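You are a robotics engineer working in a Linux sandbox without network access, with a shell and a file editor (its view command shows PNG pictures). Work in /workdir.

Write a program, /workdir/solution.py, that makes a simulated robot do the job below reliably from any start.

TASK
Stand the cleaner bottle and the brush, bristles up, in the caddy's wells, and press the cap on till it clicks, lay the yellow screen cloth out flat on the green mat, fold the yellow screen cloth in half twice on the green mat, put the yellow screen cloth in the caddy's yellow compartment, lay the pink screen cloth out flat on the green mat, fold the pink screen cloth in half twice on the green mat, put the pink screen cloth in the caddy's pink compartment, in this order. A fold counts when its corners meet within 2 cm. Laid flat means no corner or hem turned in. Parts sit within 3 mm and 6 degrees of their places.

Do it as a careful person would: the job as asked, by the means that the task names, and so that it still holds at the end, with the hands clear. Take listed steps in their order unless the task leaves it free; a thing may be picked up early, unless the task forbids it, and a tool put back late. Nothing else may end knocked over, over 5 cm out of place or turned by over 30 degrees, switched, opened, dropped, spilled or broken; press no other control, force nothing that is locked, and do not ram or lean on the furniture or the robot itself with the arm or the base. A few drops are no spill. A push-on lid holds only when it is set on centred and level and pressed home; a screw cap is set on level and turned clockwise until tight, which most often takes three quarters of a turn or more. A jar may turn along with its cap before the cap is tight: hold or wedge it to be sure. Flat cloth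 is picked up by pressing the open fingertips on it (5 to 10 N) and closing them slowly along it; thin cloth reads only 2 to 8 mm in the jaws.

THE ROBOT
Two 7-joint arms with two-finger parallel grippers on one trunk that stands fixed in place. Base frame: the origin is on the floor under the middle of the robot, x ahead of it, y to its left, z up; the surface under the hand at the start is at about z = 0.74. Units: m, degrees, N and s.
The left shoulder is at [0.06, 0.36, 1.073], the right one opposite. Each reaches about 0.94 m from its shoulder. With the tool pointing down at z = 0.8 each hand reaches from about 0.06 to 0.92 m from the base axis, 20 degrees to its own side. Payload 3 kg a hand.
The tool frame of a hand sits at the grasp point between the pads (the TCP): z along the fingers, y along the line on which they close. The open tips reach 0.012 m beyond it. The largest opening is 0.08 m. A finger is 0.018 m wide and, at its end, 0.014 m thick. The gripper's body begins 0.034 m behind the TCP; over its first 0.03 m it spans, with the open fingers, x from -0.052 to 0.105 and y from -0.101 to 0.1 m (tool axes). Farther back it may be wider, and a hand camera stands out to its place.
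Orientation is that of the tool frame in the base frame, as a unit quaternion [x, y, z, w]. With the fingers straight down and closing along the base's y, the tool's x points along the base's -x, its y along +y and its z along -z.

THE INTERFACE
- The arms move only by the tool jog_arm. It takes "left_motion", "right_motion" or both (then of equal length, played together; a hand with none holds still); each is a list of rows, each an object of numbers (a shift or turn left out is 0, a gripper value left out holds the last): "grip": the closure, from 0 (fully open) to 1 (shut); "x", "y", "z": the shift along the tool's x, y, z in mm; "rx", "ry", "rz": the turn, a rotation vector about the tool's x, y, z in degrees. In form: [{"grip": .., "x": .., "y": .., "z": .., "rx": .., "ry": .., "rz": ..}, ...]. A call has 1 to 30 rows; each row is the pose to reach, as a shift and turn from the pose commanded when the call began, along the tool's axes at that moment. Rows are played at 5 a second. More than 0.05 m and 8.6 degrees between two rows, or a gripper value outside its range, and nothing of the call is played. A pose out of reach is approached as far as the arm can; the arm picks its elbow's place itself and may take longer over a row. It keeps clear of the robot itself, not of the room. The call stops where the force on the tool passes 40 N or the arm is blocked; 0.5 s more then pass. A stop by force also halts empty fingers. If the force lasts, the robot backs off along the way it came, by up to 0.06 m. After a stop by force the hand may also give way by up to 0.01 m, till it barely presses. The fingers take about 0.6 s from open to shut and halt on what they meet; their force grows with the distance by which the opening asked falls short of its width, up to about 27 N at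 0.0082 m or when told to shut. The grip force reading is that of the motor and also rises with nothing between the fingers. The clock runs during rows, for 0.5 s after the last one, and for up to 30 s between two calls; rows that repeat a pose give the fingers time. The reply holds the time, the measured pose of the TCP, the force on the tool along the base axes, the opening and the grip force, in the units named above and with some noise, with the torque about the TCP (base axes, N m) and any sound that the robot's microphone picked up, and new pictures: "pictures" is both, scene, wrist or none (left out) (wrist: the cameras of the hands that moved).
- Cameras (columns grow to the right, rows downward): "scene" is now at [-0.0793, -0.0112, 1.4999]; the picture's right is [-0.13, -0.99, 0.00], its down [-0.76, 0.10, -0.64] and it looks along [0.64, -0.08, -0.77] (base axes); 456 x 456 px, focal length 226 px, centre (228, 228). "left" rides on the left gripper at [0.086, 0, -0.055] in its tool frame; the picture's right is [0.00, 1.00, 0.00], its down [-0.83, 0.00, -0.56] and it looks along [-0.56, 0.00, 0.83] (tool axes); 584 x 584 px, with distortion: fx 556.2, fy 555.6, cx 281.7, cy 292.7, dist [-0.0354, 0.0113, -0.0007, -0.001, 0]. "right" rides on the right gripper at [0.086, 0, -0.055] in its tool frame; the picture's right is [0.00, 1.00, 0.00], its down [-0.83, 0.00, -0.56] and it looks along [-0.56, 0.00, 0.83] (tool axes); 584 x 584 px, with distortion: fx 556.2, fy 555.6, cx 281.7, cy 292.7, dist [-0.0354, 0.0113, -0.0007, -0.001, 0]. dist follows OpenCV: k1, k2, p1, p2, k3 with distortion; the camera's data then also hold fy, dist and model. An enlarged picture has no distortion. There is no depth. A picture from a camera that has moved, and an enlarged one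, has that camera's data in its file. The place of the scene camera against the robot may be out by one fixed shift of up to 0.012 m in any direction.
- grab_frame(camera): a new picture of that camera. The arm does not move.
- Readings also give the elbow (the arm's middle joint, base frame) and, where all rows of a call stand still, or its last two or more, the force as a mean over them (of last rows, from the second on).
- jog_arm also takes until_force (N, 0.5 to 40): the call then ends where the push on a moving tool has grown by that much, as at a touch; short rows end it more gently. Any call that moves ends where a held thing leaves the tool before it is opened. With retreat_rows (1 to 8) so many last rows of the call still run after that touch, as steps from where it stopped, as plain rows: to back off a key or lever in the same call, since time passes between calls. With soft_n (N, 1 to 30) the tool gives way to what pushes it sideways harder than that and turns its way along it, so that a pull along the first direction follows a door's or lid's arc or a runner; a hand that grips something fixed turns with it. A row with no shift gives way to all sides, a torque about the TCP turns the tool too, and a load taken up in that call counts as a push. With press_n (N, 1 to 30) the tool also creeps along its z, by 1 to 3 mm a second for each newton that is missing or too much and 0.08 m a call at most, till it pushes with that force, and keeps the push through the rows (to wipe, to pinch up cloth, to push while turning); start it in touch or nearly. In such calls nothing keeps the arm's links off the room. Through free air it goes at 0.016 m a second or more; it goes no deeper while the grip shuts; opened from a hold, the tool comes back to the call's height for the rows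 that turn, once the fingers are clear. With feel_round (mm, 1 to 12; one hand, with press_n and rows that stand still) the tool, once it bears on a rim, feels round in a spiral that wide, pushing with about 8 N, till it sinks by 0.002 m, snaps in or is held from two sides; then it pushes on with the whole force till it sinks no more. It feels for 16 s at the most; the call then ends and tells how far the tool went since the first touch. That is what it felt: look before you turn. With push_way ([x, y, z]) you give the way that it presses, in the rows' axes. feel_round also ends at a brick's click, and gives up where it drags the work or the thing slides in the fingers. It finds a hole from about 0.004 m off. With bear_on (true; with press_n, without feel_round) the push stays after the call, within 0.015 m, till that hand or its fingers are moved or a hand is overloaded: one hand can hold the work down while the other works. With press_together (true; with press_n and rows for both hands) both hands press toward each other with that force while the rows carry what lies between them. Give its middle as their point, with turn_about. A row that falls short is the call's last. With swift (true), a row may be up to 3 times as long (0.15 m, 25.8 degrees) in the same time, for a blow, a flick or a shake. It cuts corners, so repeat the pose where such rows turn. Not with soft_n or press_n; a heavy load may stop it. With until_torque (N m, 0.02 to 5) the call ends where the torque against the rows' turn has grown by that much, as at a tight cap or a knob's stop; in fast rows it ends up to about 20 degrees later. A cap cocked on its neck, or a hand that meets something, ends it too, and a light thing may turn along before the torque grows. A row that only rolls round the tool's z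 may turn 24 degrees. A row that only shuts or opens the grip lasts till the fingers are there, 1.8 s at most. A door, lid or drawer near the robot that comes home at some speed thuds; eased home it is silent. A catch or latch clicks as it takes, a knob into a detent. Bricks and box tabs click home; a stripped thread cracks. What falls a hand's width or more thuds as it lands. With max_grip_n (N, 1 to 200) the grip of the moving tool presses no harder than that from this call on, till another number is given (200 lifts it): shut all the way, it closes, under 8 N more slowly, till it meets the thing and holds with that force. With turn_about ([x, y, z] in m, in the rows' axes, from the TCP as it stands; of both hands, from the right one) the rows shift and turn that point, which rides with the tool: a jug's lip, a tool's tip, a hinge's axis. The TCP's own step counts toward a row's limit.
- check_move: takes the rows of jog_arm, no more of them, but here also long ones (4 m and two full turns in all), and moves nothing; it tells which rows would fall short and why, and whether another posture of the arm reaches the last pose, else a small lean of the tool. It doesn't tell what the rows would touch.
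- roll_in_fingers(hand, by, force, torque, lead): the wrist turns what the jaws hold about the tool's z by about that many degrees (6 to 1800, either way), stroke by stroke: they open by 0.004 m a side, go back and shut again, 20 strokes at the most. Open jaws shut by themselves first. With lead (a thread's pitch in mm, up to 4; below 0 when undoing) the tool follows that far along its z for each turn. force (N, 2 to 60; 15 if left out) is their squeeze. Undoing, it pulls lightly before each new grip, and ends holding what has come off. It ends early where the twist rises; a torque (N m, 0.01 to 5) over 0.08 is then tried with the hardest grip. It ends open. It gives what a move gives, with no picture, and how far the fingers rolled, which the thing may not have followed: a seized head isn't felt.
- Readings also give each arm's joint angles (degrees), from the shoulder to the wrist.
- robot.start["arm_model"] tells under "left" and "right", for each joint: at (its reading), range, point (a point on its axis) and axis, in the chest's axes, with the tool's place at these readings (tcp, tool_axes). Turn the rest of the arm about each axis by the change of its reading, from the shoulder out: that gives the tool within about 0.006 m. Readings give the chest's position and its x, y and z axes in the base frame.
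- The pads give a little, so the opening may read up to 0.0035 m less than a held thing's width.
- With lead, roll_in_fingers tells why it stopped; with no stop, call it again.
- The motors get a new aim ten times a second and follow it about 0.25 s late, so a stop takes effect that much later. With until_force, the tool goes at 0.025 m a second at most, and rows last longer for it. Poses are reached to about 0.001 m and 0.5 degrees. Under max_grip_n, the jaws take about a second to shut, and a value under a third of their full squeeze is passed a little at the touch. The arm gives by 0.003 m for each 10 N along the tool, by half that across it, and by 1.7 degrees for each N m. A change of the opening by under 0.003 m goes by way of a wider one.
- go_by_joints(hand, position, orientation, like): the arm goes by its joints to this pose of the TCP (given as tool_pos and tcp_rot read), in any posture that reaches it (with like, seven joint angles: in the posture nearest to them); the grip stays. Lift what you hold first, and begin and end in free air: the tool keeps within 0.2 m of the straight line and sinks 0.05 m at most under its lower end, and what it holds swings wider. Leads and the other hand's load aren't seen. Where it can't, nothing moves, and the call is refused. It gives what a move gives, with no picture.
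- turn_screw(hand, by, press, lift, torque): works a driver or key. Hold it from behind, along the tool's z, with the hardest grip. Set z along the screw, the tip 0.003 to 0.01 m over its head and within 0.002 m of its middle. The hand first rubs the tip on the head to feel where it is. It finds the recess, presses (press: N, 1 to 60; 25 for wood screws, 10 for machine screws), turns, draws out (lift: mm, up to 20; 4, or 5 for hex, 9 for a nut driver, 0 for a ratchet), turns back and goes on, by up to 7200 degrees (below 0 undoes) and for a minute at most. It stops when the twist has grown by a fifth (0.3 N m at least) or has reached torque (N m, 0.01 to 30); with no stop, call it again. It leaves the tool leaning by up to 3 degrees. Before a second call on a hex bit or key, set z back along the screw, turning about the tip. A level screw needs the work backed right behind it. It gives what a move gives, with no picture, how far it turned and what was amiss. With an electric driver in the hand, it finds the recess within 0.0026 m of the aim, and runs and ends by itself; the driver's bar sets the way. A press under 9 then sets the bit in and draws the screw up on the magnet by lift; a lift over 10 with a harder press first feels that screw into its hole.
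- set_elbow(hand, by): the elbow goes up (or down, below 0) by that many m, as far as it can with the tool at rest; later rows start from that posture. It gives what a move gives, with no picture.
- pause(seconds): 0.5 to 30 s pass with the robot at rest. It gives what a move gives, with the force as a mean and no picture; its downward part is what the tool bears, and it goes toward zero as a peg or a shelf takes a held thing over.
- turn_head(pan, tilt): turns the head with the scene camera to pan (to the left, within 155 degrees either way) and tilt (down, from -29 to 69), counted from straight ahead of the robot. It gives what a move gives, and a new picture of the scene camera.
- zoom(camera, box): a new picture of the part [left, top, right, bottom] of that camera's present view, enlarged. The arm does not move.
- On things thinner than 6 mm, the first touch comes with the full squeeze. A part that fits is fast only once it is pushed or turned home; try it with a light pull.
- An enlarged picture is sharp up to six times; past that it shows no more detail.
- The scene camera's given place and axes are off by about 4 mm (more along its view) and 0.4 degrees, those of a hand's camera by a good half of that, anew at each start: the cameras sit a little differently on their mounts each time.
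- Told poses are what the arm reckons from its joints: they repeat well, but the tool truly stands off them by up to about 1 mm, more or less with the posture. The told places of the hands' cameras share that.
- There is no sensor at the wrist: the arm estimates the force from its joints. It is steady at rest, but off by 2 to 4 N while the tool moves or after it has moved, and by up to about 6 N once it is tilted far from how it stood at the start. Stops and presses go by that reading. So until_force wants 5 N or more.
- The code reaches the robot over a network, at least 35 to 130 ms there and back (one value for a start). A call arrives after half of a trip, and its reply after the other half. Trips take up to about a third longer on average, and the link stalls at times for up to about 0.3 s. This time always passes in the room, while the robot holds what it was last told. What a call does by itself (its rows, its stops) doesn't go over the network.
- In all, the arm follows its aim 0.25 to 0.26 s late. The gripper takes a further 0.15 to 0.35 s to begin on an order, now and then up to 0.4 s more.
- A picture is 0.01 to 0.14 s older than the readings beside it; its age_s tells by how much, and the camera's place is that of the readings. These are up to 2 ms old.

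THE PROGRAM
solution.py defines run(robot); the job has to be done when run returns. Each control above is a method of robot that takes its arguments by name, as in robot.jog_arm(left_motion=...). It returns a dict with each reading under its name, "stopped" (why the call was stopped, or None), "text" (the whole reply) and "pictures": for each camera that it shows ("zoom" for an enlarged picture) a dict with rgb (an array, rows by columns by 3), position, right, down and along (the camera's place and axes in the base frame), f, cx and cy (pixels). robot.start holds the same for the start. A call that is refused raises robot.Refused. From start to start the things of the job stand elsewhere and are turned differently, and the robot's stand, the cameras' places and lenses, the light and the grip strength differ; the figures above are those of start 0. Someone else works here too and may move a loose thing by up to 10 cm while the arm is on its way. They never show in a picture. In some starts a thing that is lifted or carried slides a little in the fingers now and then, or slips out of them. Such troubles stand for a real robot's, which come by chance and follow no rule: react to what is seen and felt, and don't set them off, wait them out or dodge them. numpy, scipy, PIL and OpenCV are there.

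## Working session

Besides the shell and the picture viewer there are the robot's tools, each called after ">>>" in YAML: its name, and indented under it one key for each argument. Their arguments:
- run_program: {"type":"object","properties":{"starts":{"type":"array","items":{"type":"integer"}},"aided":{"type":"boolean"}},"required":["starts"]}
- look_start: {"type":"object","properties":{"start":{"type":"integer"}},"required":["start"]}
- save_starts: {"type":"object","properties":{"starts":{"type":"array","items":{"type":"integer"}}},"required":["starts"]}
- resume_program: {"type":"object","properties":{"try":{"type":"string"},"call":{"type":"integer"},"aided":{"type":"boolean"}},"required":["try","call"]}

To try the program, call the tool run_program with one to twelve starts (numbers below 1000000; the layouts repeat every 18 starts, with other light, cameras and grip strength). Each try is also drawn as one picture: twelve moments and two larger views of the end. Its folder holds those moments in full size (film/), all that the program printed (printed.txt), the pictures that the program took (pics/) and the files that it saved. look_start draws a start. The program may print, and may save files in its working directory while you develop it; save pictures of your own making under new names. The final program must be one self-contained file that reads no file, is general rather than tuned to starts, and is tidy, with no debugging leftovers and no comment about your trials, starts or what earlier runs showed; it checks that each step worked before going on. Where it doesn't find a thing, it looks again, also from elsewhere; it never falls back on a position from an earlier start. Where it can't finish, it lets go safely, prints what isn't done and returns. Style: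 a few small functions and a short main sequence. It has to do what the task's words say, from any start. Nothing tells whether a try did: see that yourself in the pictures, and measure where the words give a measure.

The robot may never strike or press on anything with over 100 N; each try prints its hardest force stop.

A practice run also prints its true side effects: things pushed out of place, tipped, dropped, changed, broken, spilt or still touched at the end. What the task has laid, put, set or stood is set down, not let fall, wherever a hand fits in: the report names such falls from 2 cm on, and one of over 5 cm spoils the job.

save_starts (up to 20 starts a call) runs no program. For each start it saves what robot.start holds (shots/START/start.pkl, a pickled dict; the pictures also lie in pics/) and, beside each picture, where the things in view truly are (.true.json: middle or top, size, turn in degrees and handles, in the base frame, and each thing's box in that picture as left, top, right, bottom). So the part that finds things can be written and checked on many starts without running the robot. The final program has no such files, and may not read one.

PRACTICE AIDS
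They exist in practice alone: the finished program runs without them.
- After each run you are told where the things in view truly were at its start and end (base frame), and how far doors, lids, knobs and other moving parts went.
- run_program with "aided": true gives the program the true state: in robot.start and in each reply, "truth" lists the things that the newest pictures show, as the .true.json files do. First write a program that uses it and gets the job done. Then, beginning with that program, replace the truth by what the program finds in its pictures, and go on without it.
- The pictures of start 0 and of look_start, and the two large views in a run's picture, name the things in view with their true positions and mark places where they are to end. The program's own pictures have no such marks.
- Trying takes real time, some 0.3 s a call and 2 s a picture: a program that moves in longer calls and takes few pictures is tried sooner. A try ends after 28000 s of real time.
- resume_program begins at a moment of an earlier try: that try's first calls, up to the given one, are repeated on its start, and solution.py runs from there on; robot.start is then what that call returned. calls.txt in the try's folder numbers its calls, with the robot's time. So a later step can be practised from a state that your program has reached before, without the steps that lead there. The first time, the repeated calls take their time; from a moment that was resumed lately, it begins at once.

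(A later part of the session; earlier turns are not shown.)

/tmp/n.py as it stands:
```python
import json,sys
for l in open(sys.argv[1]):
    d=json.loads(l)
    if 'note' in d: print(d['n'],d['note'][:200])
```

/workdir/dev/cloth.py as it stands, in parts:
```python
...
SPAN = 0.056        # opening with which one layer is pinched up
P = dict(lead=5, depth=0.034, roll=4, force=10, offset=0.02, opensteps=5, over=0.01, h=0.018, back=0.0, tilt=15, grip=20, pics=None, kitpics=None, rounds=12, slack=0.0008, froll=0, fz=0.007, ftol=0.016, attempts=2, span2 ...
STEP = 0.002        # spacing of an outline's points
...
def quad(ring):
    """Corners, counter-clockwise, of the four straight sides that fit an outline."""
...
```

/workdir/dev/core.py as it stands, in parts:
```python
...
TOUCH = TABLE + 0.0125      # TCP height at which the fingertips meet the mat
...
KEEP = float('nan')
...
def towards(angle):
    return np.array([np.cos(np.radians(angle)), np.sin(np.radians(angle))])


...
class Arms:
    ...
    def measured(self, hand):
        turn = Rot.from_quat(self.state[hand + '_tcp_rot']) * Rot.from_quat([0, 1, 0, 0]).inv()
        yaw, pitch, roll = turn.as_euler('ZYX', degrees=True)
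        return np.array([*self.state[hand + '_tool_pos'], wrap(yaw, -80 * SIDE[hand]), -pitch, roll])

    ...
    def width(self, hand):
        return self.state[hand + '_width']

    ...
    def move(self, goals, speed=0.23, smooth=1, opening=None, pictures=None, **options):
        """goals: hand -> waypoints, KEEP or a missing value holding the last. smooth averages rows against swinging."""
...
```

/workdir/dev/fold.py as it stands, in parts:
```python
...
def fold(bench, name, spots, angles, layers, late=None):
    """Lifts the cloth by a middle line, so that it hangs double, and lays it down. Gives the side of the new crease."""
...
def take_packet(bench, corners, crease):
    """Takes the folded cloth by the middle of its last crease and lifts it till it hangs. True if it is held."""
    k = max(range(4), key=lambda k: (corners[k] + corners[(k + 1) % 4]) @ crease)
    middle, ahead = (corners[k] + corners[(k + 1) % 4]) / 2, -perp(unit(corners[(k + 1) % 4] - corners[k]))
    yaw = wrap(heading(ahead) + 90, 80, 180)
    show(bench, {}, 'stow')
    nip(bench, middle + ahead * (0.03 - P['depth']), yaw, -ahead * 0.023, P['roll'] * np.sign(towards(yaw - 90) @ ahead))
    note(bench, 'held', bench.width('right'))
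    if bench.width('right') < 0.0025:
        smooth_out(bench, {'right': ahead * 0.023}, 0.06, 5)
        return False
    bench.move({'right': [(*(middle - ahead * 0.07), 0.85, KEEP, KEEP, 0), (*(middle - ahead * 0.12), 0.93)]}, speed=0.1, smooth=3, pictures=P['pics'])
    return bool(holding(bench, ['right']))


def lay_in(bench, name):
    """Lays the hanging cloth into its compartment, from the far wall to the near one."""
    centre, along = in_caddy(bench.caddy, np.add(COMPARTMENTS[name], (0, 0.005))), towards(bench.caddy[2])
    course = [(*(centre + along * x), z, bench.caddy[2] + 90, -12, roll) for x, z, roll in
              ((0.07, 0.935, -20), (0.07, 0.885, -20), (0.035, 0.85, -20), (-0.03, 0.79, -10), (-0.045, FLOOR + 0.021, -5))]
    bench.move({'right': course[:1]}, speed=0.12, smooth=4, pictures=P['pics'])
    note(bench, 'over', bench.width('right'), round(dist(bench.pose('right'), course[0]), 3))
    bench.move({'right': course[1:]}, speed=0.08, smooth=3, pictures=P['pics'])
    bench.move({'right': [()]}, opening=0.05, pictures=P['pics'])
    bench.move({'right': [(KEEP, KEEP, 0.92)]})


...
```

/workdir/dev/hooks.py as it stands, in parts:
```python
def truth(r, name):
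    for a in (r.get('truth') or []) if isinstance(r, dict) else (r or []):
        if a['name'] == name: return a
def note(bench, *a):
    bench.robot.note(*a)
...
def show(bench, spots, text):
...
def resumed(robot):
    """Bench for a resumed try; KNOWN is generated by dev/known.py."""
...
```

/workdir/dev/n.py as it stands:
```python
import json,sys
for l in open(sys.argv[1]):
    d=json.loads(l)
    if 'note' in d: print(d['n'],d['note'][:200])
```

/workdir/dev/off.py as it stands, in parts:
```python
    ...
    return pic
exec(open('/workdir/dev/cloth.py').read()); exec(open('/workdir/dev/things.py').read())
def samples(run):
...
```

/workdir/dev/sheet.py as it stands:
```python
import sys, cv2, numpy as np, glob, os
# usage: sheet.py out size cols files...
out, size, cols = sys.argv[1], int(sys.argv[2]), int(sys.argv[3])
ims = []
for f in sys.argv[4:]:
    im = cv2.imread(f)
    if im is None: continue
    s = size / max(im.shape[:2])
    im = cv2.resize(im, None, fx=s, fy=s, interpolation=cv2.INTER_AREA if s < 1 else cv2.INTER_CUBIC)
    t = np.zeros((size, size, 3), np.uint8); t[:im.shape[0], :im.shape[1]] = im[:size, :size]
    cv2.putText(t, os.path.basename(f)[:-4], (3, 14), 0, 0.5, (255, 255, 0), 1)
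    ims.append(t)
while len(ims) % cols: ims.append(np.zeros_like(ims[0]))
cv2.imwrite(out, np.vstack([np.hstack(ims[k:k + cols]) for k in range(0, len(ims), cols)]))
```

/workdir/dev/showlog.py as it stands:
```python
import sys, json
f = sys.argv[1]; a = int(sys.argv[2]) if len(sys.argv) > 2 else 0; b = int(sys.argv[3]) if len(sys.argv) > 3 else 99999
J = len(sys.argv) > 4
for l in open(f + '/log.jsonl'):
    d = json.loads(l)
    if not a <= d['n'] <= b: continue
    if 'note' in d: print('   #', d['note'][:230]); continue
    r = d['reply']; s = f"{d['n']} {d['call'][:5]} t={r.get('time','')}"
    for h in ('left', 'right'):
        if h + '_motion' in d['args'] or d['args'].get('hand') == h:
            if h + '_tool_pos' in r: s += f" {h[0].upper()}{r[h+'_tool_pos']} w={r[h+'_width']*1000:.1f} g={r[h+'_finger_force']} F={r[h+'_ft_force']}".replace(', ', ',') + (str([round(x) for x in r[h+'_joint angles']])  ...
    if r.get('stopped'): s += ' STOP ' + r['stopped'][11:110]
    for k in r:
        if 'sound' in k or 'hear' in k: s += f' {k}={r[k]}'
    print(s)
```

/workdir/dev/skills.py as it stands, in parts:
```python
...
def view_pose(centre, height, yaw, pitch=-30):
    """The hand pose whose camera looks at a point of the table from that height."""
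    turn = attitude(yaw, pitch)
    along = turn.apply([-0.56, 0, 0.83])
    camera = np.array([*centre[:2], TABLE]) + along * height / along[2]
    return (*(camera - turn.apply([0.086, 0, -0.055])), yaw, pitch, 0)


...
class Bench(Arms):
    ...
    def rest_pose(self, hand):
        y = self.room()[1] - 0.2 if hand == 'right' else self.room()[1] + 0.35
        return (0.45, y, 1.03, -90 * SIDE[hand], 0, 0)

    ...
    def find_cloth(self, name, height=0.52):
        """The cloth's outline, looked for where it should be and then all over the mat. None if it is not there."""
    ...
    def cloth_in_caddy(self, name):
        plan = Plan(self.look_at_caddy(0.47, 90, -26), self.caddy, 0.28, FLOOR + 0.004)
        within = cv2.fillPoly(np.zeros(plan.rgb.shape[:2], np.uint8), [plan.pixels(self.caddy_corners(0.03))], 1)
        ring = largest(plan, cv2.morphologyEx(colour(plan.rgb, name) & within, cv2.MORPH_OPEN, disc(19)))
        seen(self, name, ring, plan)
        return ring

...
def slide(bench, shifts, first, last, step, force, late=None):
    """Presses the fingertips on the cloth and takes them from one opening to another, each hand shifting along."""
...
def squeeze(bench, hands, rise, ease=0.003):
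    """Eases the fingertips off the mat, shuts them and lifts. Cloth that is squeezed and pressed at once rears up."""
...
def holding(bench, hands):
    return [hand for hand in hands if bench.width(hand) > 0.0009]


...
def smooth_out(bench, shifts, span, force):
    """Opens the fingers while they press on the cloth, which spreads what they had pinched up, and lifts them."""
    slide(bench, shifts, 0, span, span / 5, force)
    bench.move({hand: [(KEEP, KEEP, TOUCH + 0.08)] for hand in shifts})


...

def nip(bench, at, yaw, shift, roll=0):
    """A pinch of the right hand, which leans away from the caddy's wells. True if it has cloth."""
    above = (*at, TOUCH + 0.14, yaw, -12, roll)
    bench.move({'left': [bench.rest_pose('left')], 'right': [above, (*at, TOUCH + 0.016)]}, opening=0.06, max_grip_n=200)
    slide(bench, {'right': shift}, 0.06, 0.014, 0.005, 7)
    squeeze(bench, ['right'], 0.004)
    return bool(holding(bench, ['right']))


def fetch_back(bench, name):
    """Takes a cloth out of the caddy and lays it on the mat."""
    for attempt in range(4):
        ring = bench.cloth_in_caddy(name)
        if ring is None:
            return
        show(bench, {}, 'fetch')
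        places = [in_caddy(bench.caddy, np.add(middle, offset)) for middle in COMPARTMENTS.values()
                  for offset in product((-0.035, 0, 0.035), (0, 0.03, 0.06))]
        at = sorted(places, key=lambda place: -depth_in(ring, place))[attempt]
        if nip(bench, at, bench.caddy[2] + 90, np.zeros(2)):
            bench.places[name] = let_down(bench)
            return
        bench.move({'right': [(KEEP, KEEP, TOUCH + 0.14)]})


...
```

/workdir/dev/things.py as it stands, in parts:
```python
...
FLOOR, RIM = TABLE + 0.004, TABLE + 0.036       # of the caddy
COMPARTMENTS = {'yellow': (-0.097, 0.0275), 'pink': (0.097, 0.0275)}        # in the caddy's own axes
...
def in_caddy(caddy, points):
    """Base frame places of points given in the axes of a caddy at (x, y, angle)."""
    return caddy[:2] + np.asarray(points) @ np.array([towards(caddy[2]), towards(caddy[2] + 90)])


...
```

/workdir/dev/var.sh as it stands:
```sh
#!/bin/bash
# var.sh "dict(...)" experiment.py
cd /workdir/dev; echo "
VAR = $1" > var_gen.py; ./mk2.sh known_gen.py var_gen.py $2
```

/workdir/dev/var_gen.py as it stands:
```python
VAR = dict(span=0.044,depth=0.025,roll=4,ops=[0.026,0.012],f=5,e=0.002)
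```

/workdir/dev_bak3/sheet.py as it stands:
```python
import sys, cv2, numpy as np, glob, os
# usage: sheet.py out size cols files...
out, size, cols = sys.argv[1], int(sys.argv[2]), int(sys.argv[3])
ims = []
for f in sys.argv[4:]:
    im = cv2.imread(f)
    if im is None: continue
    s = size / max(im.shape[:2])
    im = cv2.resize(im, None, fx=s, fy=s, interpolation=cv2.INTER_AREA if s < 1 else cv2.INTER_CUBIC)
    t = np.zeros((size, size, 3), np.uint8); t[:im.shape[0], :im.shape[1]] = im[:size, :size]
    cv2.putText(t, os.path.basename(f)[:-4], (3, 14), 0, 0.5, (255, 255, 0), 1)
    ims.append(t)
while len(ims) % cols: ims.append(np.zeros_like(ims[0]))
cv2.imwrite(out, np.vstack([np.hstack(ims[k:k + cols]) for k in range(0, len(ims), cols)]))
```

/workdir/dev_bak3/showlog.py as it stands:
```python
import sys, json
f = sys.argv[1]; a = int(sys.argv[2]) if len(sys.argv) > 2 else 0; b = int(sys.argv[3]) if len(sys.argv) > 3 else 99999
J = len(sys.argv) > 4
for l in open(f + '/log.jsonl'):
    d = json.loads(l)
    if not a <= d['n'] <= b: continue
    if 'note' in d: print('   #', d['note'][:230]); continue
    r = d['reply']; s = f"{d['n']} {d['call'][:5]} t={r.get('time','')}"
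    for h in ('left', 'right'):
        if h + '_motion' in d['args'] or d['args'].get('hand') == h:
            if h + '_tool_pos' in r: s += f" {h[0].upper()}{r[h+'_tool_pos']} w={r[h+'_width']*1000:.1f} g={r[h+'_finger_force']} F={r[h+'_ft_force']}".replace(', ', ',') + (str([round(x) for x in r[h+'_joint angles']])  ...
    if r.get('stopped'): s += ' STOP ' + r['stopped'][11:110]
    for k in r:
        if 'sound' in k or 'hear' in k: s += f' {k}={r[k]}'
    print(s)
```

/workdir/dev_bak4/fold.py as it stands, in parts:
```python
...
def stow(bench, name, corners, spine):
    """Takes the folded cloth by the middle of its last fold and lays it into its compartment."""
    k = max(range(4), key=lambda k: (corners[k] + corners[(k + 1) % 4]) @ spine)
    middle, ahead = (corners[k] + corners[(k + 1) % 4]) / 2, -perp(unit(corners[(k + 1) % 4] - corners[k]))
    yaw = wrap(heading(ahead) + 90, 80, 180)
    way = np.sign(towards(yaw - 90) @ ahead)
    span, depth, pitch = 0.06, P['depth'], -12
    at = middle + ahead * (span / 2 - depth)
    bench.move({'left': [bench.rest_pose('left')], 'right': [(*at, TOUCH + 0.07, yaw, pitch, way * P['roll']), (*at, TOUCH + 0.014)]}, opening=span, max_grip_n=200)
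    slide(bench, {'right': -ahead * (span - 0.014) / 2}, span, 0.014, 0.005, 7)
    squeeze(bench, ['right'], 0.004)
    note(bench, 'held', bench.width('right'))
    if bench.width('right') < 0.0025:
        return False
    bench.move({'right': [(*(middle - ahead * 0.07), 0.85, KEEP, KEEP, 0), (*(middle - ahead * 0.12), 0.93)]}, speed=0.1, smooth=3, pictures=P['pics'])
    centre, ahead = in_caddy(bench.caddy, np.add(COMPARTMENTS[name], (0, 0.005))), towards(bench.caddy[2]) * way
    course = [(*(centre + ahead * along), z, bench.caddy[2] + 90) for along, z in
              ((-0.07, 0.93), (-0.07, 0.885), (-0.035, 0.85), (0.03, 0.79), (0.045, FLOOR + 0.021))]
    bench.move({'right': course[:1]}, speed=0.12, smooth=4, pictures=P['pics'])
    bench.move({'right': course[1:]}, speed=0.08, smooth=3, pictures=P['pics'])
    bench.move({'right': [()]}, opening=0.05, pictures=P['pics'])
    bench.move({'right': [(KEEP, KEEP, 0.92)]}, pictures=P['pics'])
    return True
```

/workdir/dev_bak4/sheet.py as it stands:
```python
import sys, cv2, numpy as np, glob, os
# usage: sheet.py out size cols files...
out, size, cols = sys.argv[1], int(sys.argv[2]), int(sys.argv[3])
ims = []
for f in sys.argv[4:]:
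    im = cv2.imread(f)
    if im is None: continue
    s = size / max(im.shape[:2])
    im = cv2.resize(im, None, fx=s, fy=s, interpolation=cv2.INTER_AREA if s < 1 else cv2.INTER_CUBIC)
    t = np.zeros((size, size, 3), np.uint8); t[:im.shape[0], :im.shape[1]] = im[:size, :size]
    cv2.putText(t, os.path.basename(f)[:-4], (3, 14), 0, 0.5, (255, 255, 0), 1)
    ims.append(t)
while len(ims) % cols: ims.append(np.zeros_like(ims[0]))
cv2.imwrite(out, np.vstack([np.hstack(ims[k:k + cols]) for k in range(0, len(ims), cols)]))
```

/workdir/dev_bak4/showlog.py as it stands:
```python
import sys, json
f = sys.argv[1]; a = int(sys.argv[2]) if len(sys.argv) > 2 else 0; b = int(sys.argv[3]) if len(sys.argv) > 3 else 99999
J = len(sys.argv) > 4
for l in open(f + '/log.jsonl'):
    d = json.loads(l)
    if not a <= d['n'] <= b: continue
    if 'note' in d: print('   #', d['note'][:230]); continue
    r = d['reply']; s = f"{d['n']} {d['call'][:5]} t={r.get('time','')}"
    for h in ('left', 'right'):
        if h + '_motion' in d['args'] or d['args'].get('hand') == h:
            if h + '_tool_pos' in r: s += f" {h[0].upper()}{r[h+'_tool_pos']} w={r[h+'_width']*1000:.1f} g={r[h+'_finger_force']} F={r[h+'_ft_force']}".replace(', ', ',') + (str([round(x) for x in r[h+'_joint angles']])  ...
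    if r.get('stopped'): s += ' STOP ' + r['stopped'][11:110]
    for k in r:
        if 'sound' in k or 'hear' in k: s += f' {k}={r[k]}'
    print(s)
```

```bash
cd /workdir && cat runs/036_start3/printed.txt | tail -8; cat runs/034_start3/printed.txt | tail -3; cat runs/035_start3/printed.txt | tail -3; cat dev/known.py; cat dev/kit.py
```

```text
{'span': 0.044, 'depth': 0.025, 'roll': 4, 'ops': [0.026, 0.012], 'f': 5, 'e': 0.002}
start 14 [[584, 72, 2], [573, 79, 2], [584, 79, 4], [585, 72, 3]] 0.0797
held 13 [[582, 75, 2], [571, 81, 2], [581, 82, 4], [583, 75, 3]] 0.0051
hang 25 [[559, 66, 39], [551, 68, 43], [576, 69, 44], [569, 61, 38]] 0.0049
end 29 [[698, 89, 1], [678, 94, 1], [705, 104, 1], [704, 86, 1]] 0.08
{'ease': (0.003, 0.02)} [1, 7, 7, 11, 13, 14] [[584.0, 72.0, 2.0], [573.0, 79.0, 2.0], [584.0, 79.0, 4.0], [585.0, 72.0, 3.0]] [152.0, 153.0, 152.0, 149.0]
{'ease': (0.003, 0.02), 'froll': 20, 'fz': 0.011, 'stow': 1} [6, 9, 10, 14, 16, 22] [[590.0, 74.0, 1.0], [576.0, 82.0, 2.0], [586.0, 81.0, 4.0], [594.0, 70.0, 1.0]] [153.0, 151.0, 148.0, 159.0]
[[522.0, 100.0], [574.0, -52.0], [718.0, -48.0], [674.0, 129.0]]
[19, 44, 57, 60, 62, 74] [[676.0, 82.0, 1.0], [632.0, 82.0, 1.0], [650.0, 136.0, 1.0], [694.0, 76.0, 1.0]]
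"""known.py run:start:call[:tag] ... -> dev/known_gen.py"""
import sys, json, re
out = []
for i, a in enumerate(sys.argv[1:]):
    run, s, call = a.split(':')[:3]
    L = [json.loads(l) for l in open(f'/workdir/runs/{run}_start{s}/log.jsonl')]
    total = len([l for l in open(f'/workdir/runs/{run}_start{s}/calls.txt') if re.match(r'\s*\d', l)])
    R = [d for d in L if 'reply' in d]
    n = total if call == 'end' else int(call)
    r = R[n - (total - len(R)) - 1]['reply']
    errors = eval([d['note'] for d in L if d.get('note', '').startswith('errors')][0][7:])
    cad = [d['note'] for d in L if d.get('note', '').startswith('caddy')]
    if cad: caddy = eval(cad[0][6:])
    else:
        t = [t for d in R for t in d['reply'].get('truth', []) if t['name'] == 'cleaning caddy'][0]; caddy = t['centre'][:2] + [t['yaw']]
    out.append(dict(start=int(s), tag=i, key=r['left_tool_pos'] + r['right_tool_pos'] + [r['time'] * 0.01], errors=errors, caddy=caddy))
    print(f'runs/{run}_start{s}', n, r['time'])
open('/workdir/dev/known_gen.py', 'w').write('\nKNOWN = ' + repr(out) + '\n')


# ---------------------------------------------------------------- bottle, brush and cap

HOVER = FLOOR + 0.155       # TCP height from which the fingers clear every part
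VIEWS = ((0.44, 90, -10), (0.36, 50, 8), (0.36, 115, 8), (0.4, 10, -10))       # height, yaw, pitch
ASIDE = sorted((0.0027 * (i * towards(0) + j * towards(60)) for i, j in product(range(-2, 3), repeat=2)), key=np.linalg.norm)


def height_of(part):
    return part.sections[-1][2] / 1000


def in_well(bench, part, place):
    return dist(place, bench.well(part)) < 0.012


def parts_seen(bench, pic):
    """The parts that stand upright, by name."""
    found, behind = {}, []
    for part in (BOTTLE, BRUSH, CAP):
        shapes = [part, sunk(part)] if part.well else [part]
        sights = [sight(pic, shape, bench.caddy, behind) for shape in shapes]
        sights = [s for s, shape in zip(sights, shapes) if s and s.match > 0.6
                  and (not part.well or (shape is not part) == in_well(bench, part, s.foot))]
        if sights:
            found[part.name] = sights[0].foot
            behind.append(painted(pic, part, sights[0].foot, UP))
    check(bench, 'parts', found)
    bench.places.update(found)
    return found


def survey(bench, wanted):
    """Looks over the caddy, from one side after another until the wanted part is seen. Gives its place."""
    for view in VIEWS:
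        found = parts_seen(bench, bench.look_at_caddy(*view))
        if wanted.name in found:
            return found[wanted.name]
    raise Failed(f'the {wanted.name} is not to be seen standing')


def others_than(bench, part):
    """Place and top of the other tall parts."""
    return [(bench.places[other.name][:2], FLOOR + height_of(other)) for other in (BOTTLE, BRUSH)
            if other is not part and other.name in bench.places]


def free_yaw(bench, part, place):
    """The hand's heading that keeps it clear of taller parts, and its fingers of the caddy's walls."""
    z = place[2] + part.grip_height
    taller = [at - place[:2] for at, top in others_than(bench, part) if top > z + 0.025]
    walls = [in_caddy(bench.caddy, rectangle(middle, 0.096, 0.094)) for middle in COMPARTMENTS.values() if z < RIM + 0.015]

    def clearance(yaw):
        ahead, across = towards(yaw), towards(yaw + 90)
        gaps = [max(way @ ahead - 0.052, -way @ ahead - 0.105, abs(way @ across) - 0.101) - 0.013 for way in taller]
        gaps += [abs(depth_in(wall, place[:2] + across * offset)) - 0.012 for wall in walls for offset in (-0.03, 0.03)]
        return min(gaps + [0.02]) - abs(yaw - 90) * 1e-5
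    return max(range(0, 161, 10), key=clearance)


def held(bench):
    return bench.width('right') > 0.008


def take(bench, part):
    """Takes a standing part from above, after a last look from close by. True if it is in the fingers."""
    for _ in range(3):
        place = bench.places[part.name]
        bench.move({'right': [(*place[:2], HOVER, free_yaw(bench, part, place), 0, 0)]}, opening=0.08, pictures='wrist')
        if part.name not in parts_seen(bench, balanced(bench.picture('right'), bench.caddy)):
            return False
        if dist(place, bench.places[part.name]) < 0.015:
            break
    place = bench.places[part.name]
    reply = bench.move({'right': [(*place[:2], HOVER - 0.005), (*place[:2], FLOOR + part.grip_height)]},
                       speed=0.1, opening=part.grip_width + 0.018)
    if not reply['stopped']:
        bench.move({'right': [()]}, opening=0, max_grip_n=200)
    if abs(bench.width('right') - part.grip_width) < 0.006:
        return True
    let_go(bench, part)
    return False


def let_go(bench, part):
    bench.move({'right': [()]}, opening=part.grip_width + 0.018)
    bench.move({'right': [(KEEP, KEEP, max(HOVER, bench.pose('right')[2] + 0.04))]})


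def carry(bench, part, goal, over):
    """Brings the held part over the goal, its foot just above the height over and the parts on its way."""
    way = np.linspace(bench.pose('right')[:2], goal[:2], 20)
    tops = [top for at, top in others_than(bench, part) if np.linalg.norm(way - at, axis=1).min() < 0.06]
    z = max(over, *tops, RIM) + 0.014 + part.grip_height
    bench.move({'right': [(KEEP, KEEP, z), (*goal[:2], z, free_yaw(bench, part, goal))]}, speed=0.12, smooth=2, pictures=P['kitpics'])


def lower(bench, part, z):
    """Lowers the held part until it bears on something. Gives how far its foot then is above z."""
    bench.move({'right': [(KEEP, KEEP, z + part.grip_height - 0.003)]}, speed=0.025, until_force=6)
    note(bench, 'lowered', round(bench.pose('right')[2] - part.grip_height - z, 4), bench.state.get('heard'))
    return bench.pose('right')[2] - part.grip_height - z


def fit(bench, part, goal, over, sits):
    """Tries the held part at the goal and round about it until it sits; else it is put back. Then it is let go."""
    origin, done = bench.places[part.name], False
    carry(bench, part, goal, over)
    for aside in ASIDE[:19 if part.well else 7]:
        if not held(bench):
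            break
        if aside.any():
            z = max(bench.pose('right')[2], over + part.grip_height) + 0.006
            bench.move({'right': [(KEEP, KEEP, z), goal[:2] + aside]}, speed=0.05)
        done = held(bench) and sits(lower(bench, part, goal[2]))
        if done:
            break
    if held(bench) and not done:
        carry(bench, part, origin, over)
        lower(bench, part, FLOOR)
    let_go(bench, part)
    return done


def stand_in_well(bench, part):
    for _ in range(6):
        if in_well(bench, part, survey(bench, part)):
            return
        if take(bench, part):
            fit(bench, part, np.r_[bench.well(part), FLOOR], RIM, lambda gap: gap < 0.02 and held(bench))
    raise Failed(f'the {part.name} does not go into its well')


def press_cap_on(bench):
    def clicks(_):
        if 'snap' not in bench.sounds and held(bench):
            bench.play({'right': [bench.pose('right')] * 5}, press_n=25, feel_round=5)
            note(bench, 'felt', round(bench.pose('right')[2] - CAP.grip_height - FLOOR - 0.09, 4), bench.state.get('heard'))
        return 'snap' in bench.sounds

    for _ in range(5):
        survey(bench, CAP)
        bench.sounds = ''
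        if take(bench, CAP) and fit(bench, CAP, bench.places['bottle'] + UP * 0.09, FLOOR + height_of(BOTTLE), clicks):
            return
    raise Failed('the cap does not click on')
```

```bash
cd /workdir && python3 - <<'E'
import re
s = open('dev/fold.py').read()
a = s.index("    nip(bench, middle + ahead * (0.03"); b = s.index("def lay_in")
s = s[:a] + """    nip(bench, middle - ahead * 0.003, yaw, 0.044, -ahead * 0.016, 4 * np.sign(towards(yaw - 90) @ ahead))
    note(bench, 'held', bench.width('right'))
    if bench.width('right') < 0.0039:
        smooth_out(bench, {'right': ahead * 0.016}, 0.044, 5)
        return False
    bench.move({'right': [(*(middle - ahead * 0.07), 0.85, KEEP, KEEP, 0), (*(middle - ahead * 0.12), 0.93)]}, speed=0.1, smooth=3, pictures=P['pics'])
    return bool(holding(bench, ['right']))


""" + s[b:]
s = s.replace("""    course = [(*(centre + along * x), z, bench.caddy[2] + 90, -12, roll) for x, z, roll in
              ((0.07, 0.935, -20), (0.07, 0.885, -20), (0.035, 0.85, -20), (-0.03, 0.79, -10), (-0.045, FLOOR + 0.021, -5))]""",
"""    course = [(*(centre + along * x), z, bench.caddy[2] + 90, -12, roll) for x, z, roll in P['course']]""")
s = s.replace("opening=0.05, pictures=P['pics'])\n    bench.move({'right': [(KEEP, KEEP, 0.92)]})", "opening=0.03, pictures=P['pics'])\n    bench.move({'right': [(KEEP, KEEP, 0.92)]})")
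open('dev/fold.py', 'w').write(s)
s = open('dev/skills.py').read()
s = s.replace('''def nip(bench, at, yaw, shift, roll=0):''', '''def nip(bench, at, yaw, span, shift, roll=0):''')
s = s.replace('''(*at, TOUCH + 0.016)]}, opening=0.06, max_grip_n=200)
    slide(bench, {'right': shift}, 0.06, 0.014, 0.005, 7)
    squeeze(bench, ['right'], 0.004)''', '''(*at, TOUCH + 0.014)]}, opening=span, max_grip_n=200)
    slide(bench, {'right': shift}, span, 0.012, 0.004, 5)
    squeeze(bench, ['right'], 0.004, 0.002)''')
s = s.replace("nip(bench, at, bench.caddy[2] + 90, np.zeros(2))", "nip(bench, at, bench.caddy[2] + 90, 0.06, np.zeros(2))")
open('dev/skills.py', 'w').write(s)
s = open('dev/cloth.py').read()
s = s.replace("ease=(0.003, 0.003))", "ease=(0.003, 0.02),\n         course=((0.125, 0.94, -35), (0.115, 0.897, -35), (0.06, 0.885, -30), (0, 0.84, -20), (-0.045, 0.8, -8), (-0.056, 0.768, 0)))")
open('dev/cloth.py', 'w').write(s)
E
cat > dev/h5.py <<'E'

_K = [0]
def spread_now(bench, tag):
    t = truth(bench.robot.last_truth, 'yellow screen cloth'); K = np.array(t['own_corners'])
    print(tag, max(round(1000 * np.linalg.norm(K[i] - K[j])) for i, j in combinations(range(4), 2)), (K * 1000 - (0, 0, 740)).round().astype(int).tolist(), bench.width('right'), (bench.measured('right')[:3] * 1000).round().tolist())

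def snap(bench, tag):
    im = bench.robot.grab_frame(camera='left')['pictures']['left']['rgb']
    cv2.imwrite(f's{_K[0]}.png', np.ascontiguousarray(im[::-1, ::-1, ::-1])); _K[0] += 1
    spread_now(bench, tag)

def run(robot):
    robot, bench, start, tag = resumed(robot)
    P.update(VAR); print(VAR)
    bench.places['yellow'] = np.array([0.51, 0.0])
    corners = quad(bench.find_cloth('yellow', 0.45)); crease = np.array([-1, 0])
    spread_now(bench, 'start')
    print(take_packet(bench, corners, crease))
    name = P.get('into', 'yellow')
    centre, along = in_caddy(bench.caddy, np.add(COMPARTMENTS[name], (0, 0.005))), towards(bench.caddy[2])
    course = [(*(centre + along * x), z, bench.caddy[2] + 90, -12, roll) for x, z, roll in P['course']]
    print('far wall', (centre + along * 0.097).round(3))
    bench.move({'right': course[:1]}, speed=0.12, smooth=4)
    bench.move({'left': [view_pose(centre + (0.05, -0.05), 0.2, -90, 28)]}, opening=0.08)
    snap(bench, 'hang')
    for pose in course[1:]:
        bench.move({'right': [pose]}, speed=0.08, smooth=2); snap(bench, 'way')
    bench.move({'right': [()]}, opening=0.03); snap(bench, 'open')
    bench.move({'right': [(KEEP, KEEP, 0.92)], 'left': [bench.rest_pose('left')]})
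    ring = bench.cloth_in_caddy('yellow'); show(bench, {}, 'end'); spread_now(bench, 'end')
E
dev/var.sh "dict()" h5.py
```

```text
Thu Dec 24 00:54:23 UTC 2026
```

>>> resume_program:
  try: "runs/034_start3"
  call: 68
  aided: true

```text
start 3: the program ran to its end; ended at 207 s after 22 calls; force stops 0; side effects: none; picture: runs/037_start3/film.png
truly, at the start (base frame, m): cleaning caddy middle [0.591, -0.241, 0.758], turned -90.0 degrees; screen cleaner bottle middle [0.541, -0.241, 0.803], turned -90.0 degrees; dusting brush middle [0.641, -0.181, 0.791], turned -90.0 degrees; bottle cap middle [0.446, -0.176, 0.76], turned 90.0 degrees; yellow screen cloth middle [0.489, 0.358, 0.758], its own corners [[0.429, 0.288, 0.741], [0.477, 0.364, 0.741], [0.534, 0.458, 0.741], [0.571, 0.385, 0.753]], 21% lying open; green mat top [0.607, -0.075, 0.74], turned -90.0 degrees; caddy's yellow compartment top [0.494, -0.214, 0.744], turned -90.0 degrees; pink screen cloth middle [0.725, 0.354, 0.761], its own corners [[0.634, 0.305, 0.741], [0.67, 0.413, 0.742], [0.682, 0.453, 0.769], [0.799, 0.278, 0.767]], 27% lying open; caddy's pink compartment top [0.688, -0.214, 0.744], turned -90.0 degrees; orange t-shirt middle [0.57, -0.547, 0.793], its own corners (two of the hem, then the upper outer ends) [[0.691, -0.526, 0.795], [0.687, -0.591, 0.79], [0.6, -0.618, 0.791], [0.605, -0.475, 0.793]], the middle of its top edge [0.696, -0.547, 0.789], 28% lying open; folded orange t-shirt middle [0.58, -0.553, 0.771], turned -89.0 degrees; folded orange t-shirt middle [0.588, -0.548, 0.75], turned -91.0 degrees
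truly, at the end (base frame, m): cleaning caddy middle [0.591, -0.241, 0.758], turned -90.0 degrees; screen cleaner bottle middle [0.483, -0.29, 0.762], turned 100.0 degrees; dusting brush middle [0.645, -0.179, 0.791], turned -107.0 degrees; bottle cap middle [0.412, -0.164, 0.76], turned 71.0 degrees; yellow screen cloth middle [0.494, -0.2, 0.75], its own corners [[0.56, -0.127, 0.746], [0.553, -0.128, 0.745], [0.561, -0.123, 0.748], [0.569, -0.138, 0.747]], 25% lying open; green mat top [0.607, -0.075, 0.74], turned -90.0 degrees; caddy's yellow compartment top [0.494, -0.214, 0.744], turned -90.0 degrees; pink screen cloth middle [0.752, 0.434, 0.756], its own corners [[0.713, 0.381, 0.741], [0.729, 0.419, 0.741], [0.765, 0.501, 0.743], [0.765, 0.44, 0.798]], 17% lying open; caddy's pink compartment top [0.688, -0.214, 0.744], turned -90.0 degrees; orange t-shirt middle [0.57, -0.547, 0.793], its own corners (two of the hem, then the upper outer ends) [[0.691, -0.526, 0.795], [0.687, -0.591, 0.79], [0.6, -0.618, 0.791], [0.605, -0.475, 0.793]], the middle of its top edge [0.696, -0.547, 0.789], 28% lying open
{}
start 14 [[584, 72, 2], [573, 79, 2], [584, 79, 4], [585, 72, 3]] 0.0797 [450.0, -273.0, 1030.0]
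True
far wall [ 0.591 -0.208]
hang 37 [[616, -145, 51], [606, -153, 50], [638, -137, 60], [627, -155, 47]] 0.0046 [618.0, -209.0, 939.0]
way 40 [[620, -144, 8], [600, -150, 7], [636, -136, 17], [632, -155, 5]] 0.0046 [609.0, -208.0, 897.0]
way 23 [[605, -141, 5], [599, -139, 12], [607, -143, 7], [616, -152, 5]] 0.0047 [554.0, -208.0, 884.0]
way 20 [[574, -131, 6], [566, -133, 5], [574, -127, 7], [584, -141, 8]] 0.0046 [494.0, -208.0, 840.0]
way 19 [[564, -128, 6], [557, -129, 5], [564, -124, 8], [573, -138, 8]] 0.0046 [449.0, -208.0, 801.0]
way 19 [[560, -127, 6], [553, -128, 5], [561, -123, 8], [569, -138, 7]] 0.0047 [438.0, -207.0, 768.0]
open 19 [[560, -127, 6], [553, -128, 5], [561, -123, 8], [569, -138, 7]] 0.0296 [438.0, -208.0, 768.0]
[ WARN:0@107.581] global loadsave.cpp:1063 imwrite_ Unsupported depth image for selected encoder is fallbacked to CV_8U.
end 19 [[560, -127, 6], [553, -128, 5], [561, -123, 8], [569, -138, 7]] 0.08 [592.0, -254.0, 1123.0]
```

```bash
cd /workdir && python3 dev/sheet.py view/a.png 390 4 runs/037_start3/s?.png runs/037_start3/o1.jpg
```

```text
(no output)
```

View /workdir/view/a.png

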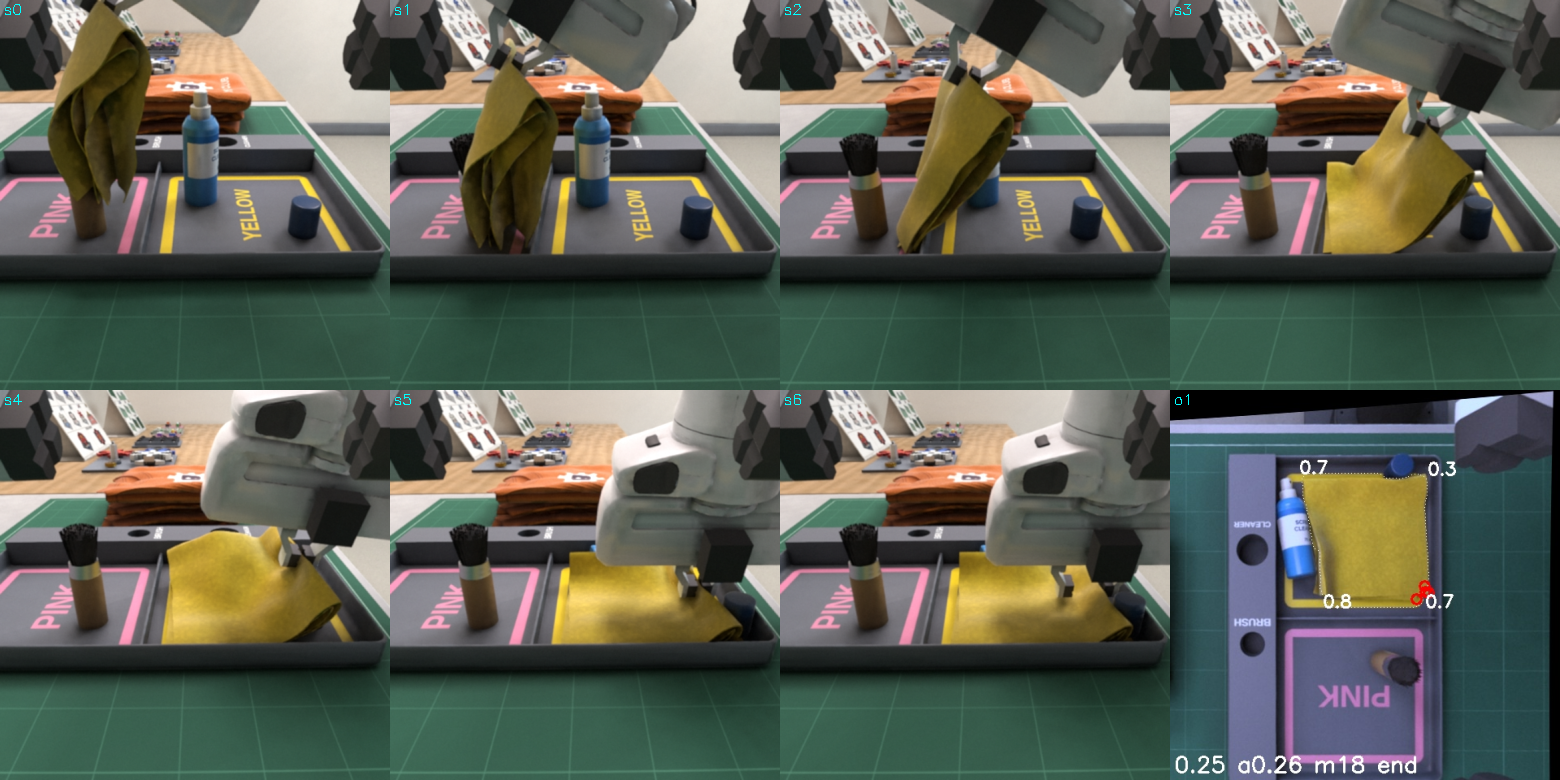

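```bash
cd /workdir && python3 - <<'E'
s = open('dev/fold.py').read()
s = s.replace("nip(bench, middle - ahead * 0.003, yaw, 0.044, -ahead * 0.016, 4 * np.sign(towards(yaw - 90) @ ahead))",
 "nip(bench, middle + ahead * (P['span'] / 2 - P['depth']), yaw, P['span'], -ahead * (P['span'] - 0.012) / 2, P['roll'] * np.sign(towards(yaw - 90) @ ahead))")
open('dev/fold.py', 'w').write(s)
s = open('dev/cloth.py').read()
s = s.replace("depth=0.034, roll=4", "span=0.044, depth=0.025, roll=4")
open('dev/cloth.py', 'w').write(s)
s = open('dev/h5.py').read()
s = s.replace("crease = np.array([-1, 0])", "crease = np.array(P['edge'])")
s = s.replace("    name = P.get('into', 'yellow')\n", "    name = 'pink'; real, bench.caddy = bench.caddy, np.array([0.45, -0.03, 0])\n")
s = s.replace("""    bench.move({'right': [(KEEP, KEEP, 0.92)], 'left': [bench.rest_pose('left')]})
    ring = bench.cloth_in_caddy('yellow');""", """    bench.move({'right': [(KEEP, KEEP, 0.92)]}); snap(bench, 'clear'); bench.caddy = real; bench.places['yellow'] = centre
    ring = bench.find_cloth('yellow', 0.45);""")
open('dev/h5.py', 'w').write(s)
E
dev/var.sh "dict(edge=(1,0), span=0.05, depth=0.032, roll=4, course=((0.07, 0.935, -20), (0.07, 0.885, -20), (0.035, 0.85, -20), (-0.03, 0.79, -10), (-0.045, 0.763, -5)))" h5.py
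```

```text
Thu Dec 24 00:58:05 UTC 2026
```

>>> resume_program:
  try: "runs/034_start3"
  call: 68
  aided: true

```text
start 3: the program ran to its end; ended at 210 s after 22 calls; force stops 0; side effects: none; picture: runs/038_start3/film.png
truly, at the start (base frame, m): cleaning caddy middle [0.591, -0.241, 0.758], turned -90.0 degrees; screen cleaner bottle middle [0.541, -0.241, 0.803], turned -90.0 degrees; dusting brush middle [0.641, -0.181, 0.791], turned -90.0 degrees; bottle cap middle [0.446, -0.176, 0.76], turned 90.0 degrees; yellow screen cloth middle [0.489, 0.358, 0.758], its own corners [[0.429, 0.288, 0.741], [0.477, 0.364, 0.741], [0.534, 0.458, 0.741], [0.571, 0.385, 0.753]], 21% lying open; green mat top [0.607, -0.075, 0.74], turned -90.0 degrees; caddy's yellow compartment top [0.494, -0.214, 0.744], turned -90.0 degrees; pink screen cloth middle [0.725, 0.354, 0.761], its own corners [[0.634, 0.305, 0.741], [0.67, 0.413, 0.742], [0.682, 0.453, 0.769], [0.799, 0.278, 0.767]], 27% lying open; caddy's pink compartment top [0.688, -0.214, 0.744], turned -90.0 degrees; orange t-shirt middle [0.57, -0.547, 0.793], its own corners (two of the hem, then the upper outer ends) [[0.691, -0.526, 0.795], [0.687, -0.591, 0.79], [0.6, -0.618, 0.791], [0.605, -0.475, 0.793]], the middle of its top edge [0.696, -0.547, 0.789], 28% lying open; folded orange t-shirt middle [0.58, -0.553, 0.771], turned -89.0 degrees; folded orange t-shirt middle [0.588, -0.548, 0.75], turned -91.0 degrees
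truly, at the end (base frame, m): cleaning caddy middle [0.591, -0.241, 0.758], turned -90.0 degrees; screen cleaner bottle middle [0.541, -0.241, 0.803], turned -90.0 degrees; dusting brush middle [0.645, -0.179, 0.791], turned -107.0 degrees; bottle cap middle [0.446, -0.176, 0.76], turned 90.0 degrees; yellow screen cloth middle [0.501, 0.009, 0.744], its own corners [[0.577, 0.067, 0.741], [0.566, 0.076, 0.741], [0.58, 0.073, 0.743], [0.58, 0.066, 0.742]], 26% lying open; green mat top [0.607, -0.075, 0.74], turned -90.0 degrees; caddy's yellow compartment top [0.494, -0.214, 0.744], turned -90.0 degrees; pink screen cloth middle [0.752, 0.434, 0.756], its own corners [[0.713, 0.381, 0.741], [0.729, 0.419, 0.741], [0.765, 0.501, 0.743], [0.765, 0.44, 0.798]], 17% lying open; caddy's pink compartment top [0.688, -0.214, 0.744], turned -90.0 degrees; orange t-shirt middle [0.57, -0.547, 0.793], its own corners (two of the hem, then the upper outer ends) [[0.691, -0.526, 0.795], [0.687, -0.591, 0.79], [0.6, -0.618, 0.791], [0.605, -0.475, 0.793]], the middle of its top edge [0.696, -0.547, 0.789], 28% lying open; folded orange t-shirt middle [0.58, -0.553, 0.771], turned -89.0 degrees; folded orange t-shirt middle [0.588, -0.548, 0.75], turned -91.0 degrees
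{'edge': (1, 0), 'span': 0.05, 'depth': 0.032, 'roll': 4, 'course': ((0.07, 0.935, -20), (0.07, 0.885, -20), (0.035, 0.85, -20), (-0.03, 0.79, -10), (-0.045, 0.763, -5))}
start 14 [[584, 72, 2], [573, 79, 2], [584, 79, 4], [585, 72, 3]] 0.0797 [450.0, -273.0, 1030.0]
False
far wall [0.644 0.003]
hang 17 [[577, 67, 1], [566, 76, 1], [580, 73, 3], [580, 66, 2]] 0.0436 [618.0, 1.0, 932.0]
way 17 [[577, 67, 1], [566, 76, 1], [580, 73, 3], [580, 66, 2]] 0.0436 [617.0, 3.0, 885.0]
way 17 [[577, 67, 1], [566, 76, 1], [580, 73, 3], [580, 66, 2]] 0.0436 [582.0, 3.0, 851.0]
way 17 [[577, 67, 1], [566, 76, 1], [580, 73, 3], [580, 66, 2]] 0.0436 [517.0, 3.0, 791.0]
way 17 [[577, 67, 1], [566, 76, 1], [580, 73, 3], [580, 66, 2]] 0.0436 [502.0, 3.0, 763.0]
open 17 [[577, 67, 1], [566, 76, 1], [580, 73, 3], [580, 66, 2]] 0.0296 [502.0, 3.0, 764.0]
clear 17 [[577, 67, 1], [566, 76, 1], [580, 73, 3], [580, 66, 2]] 0.0296 [503.0, 3.0, 920.0]
end 17 [[577, 67, 1], [566, 76, 1], [580, 73, 3], [580, 66, 2]] 0.08 [449.0, -271.0, 1031.0]
```

```bash
cd /workdir && python3 dev/sheet.py view/a.png 390 4 runs/038_start3/s?.png runs/038_start3/o1.jpg
```

```text
(no output)
```

View /workdir/view/a.png

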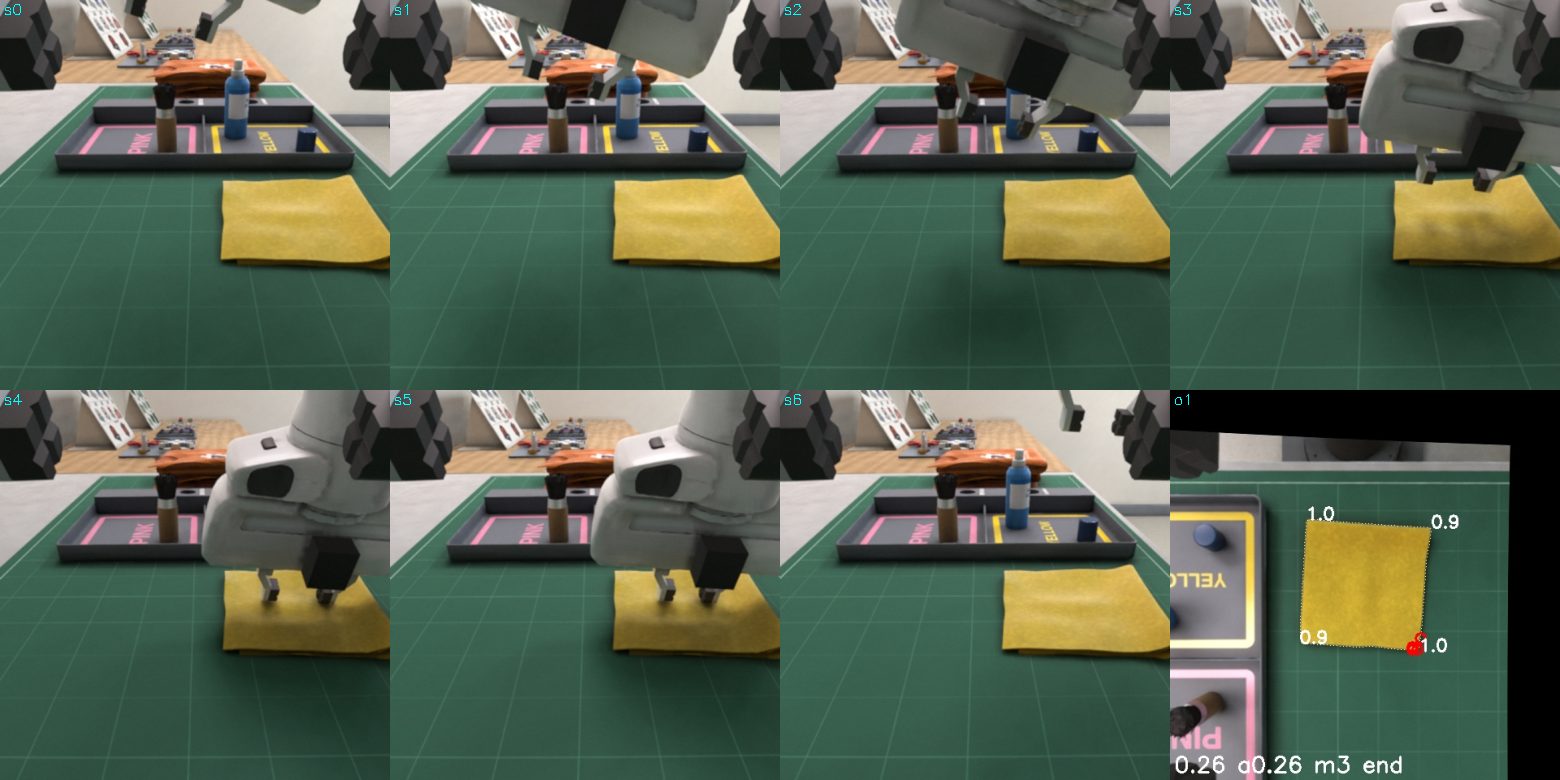

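```bash
cd /workdir && python3 dev/n.py runs/038_start3/log.jsonl | cut -c1-200; python3 dev/showlog.py runs/038_start3 2 9 | cut -c1-260
```

```text
0 errors {'left': [0.00114, -0.00069, 0.00375, -0.00418, -0.00355, 0.00323], 'right': [0.00334, -0.00495, 0.00205, -0.00455, -0.00458, -0.00069]}
0 caddy [0.591, -0.241, -90.0]
1 shape 0 yellow 0.26 [1, 7, 7, 11, 13, 14] [152, 152, 152, 150] 6
1 seen 0 yellow 0.26 a0.26 m6 [[0.584, 0.072, 0.742], [0.573, 0.079, 0.742], [0.584, 0.079, 0.744], [0.585, 0.072, 0.743]] [0.15199999511241913, 0.15199999511241913, 0.15199999511241913, 0.15000000596
1 act 0 stow
4 held 0.0025
22 shape 1 yellow 0.26 [3, 7, 7, 14, 14, 17] [153, 149, 152, 152] 3
22 seen 1 yellow 0.26 a0.26 m3 [[0.577, 0.067, 0.741], [0.566, 0.076, 0.741], [0.58, 0.073, 0.743], [0.58, 0.066, 0.742]] [0.15299999713897705, 0.14900000393390656, 0.15199999511241913, 0.151999995112
22 act 1 end
2 jog_a t=180.2 L[0.4526,0.2778,1.0308] w=49.7 g=0.0 F=[-1.0,0.1,0.7] R[0.5845,0.004,0.7652] w=49.7 g=0.0 F=[0.3,0.6,-0.1]
3 jog_a t=184.2 R[0.5661,0.0005,0.758] w=14.3 g=6.9 F=[2.0,-1.0,4.6]
4 jog_a t=186.1 R[0.5648,0.0002,0.7619] w=2.5 g=24.6 F=[0.2,-0.7,-0.8]
   # held 0.0025
5 jog_a t=193.8 R[0.5798,0.0002,0.7565] w=43.4 g=0.0 F=[-4.2,-0.9,7.3]
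6 jog_a t=194.9 R[0.5806,-0.0008,0.83] w=43.6 g=0.1 F=[1.5,0.9,0.7]
7 jog_a t=197.1 R[0.6173,0.0012,0.9322] w=43.6 g=0.1 F=[-1.4,-0.5,-1.0]
8 jog_a t=198.6 L[0.5967,0.226,0.9324] w=79.6 g=0.1 F=[-1.1,1.0,0.6]
9 grab_ t=
```

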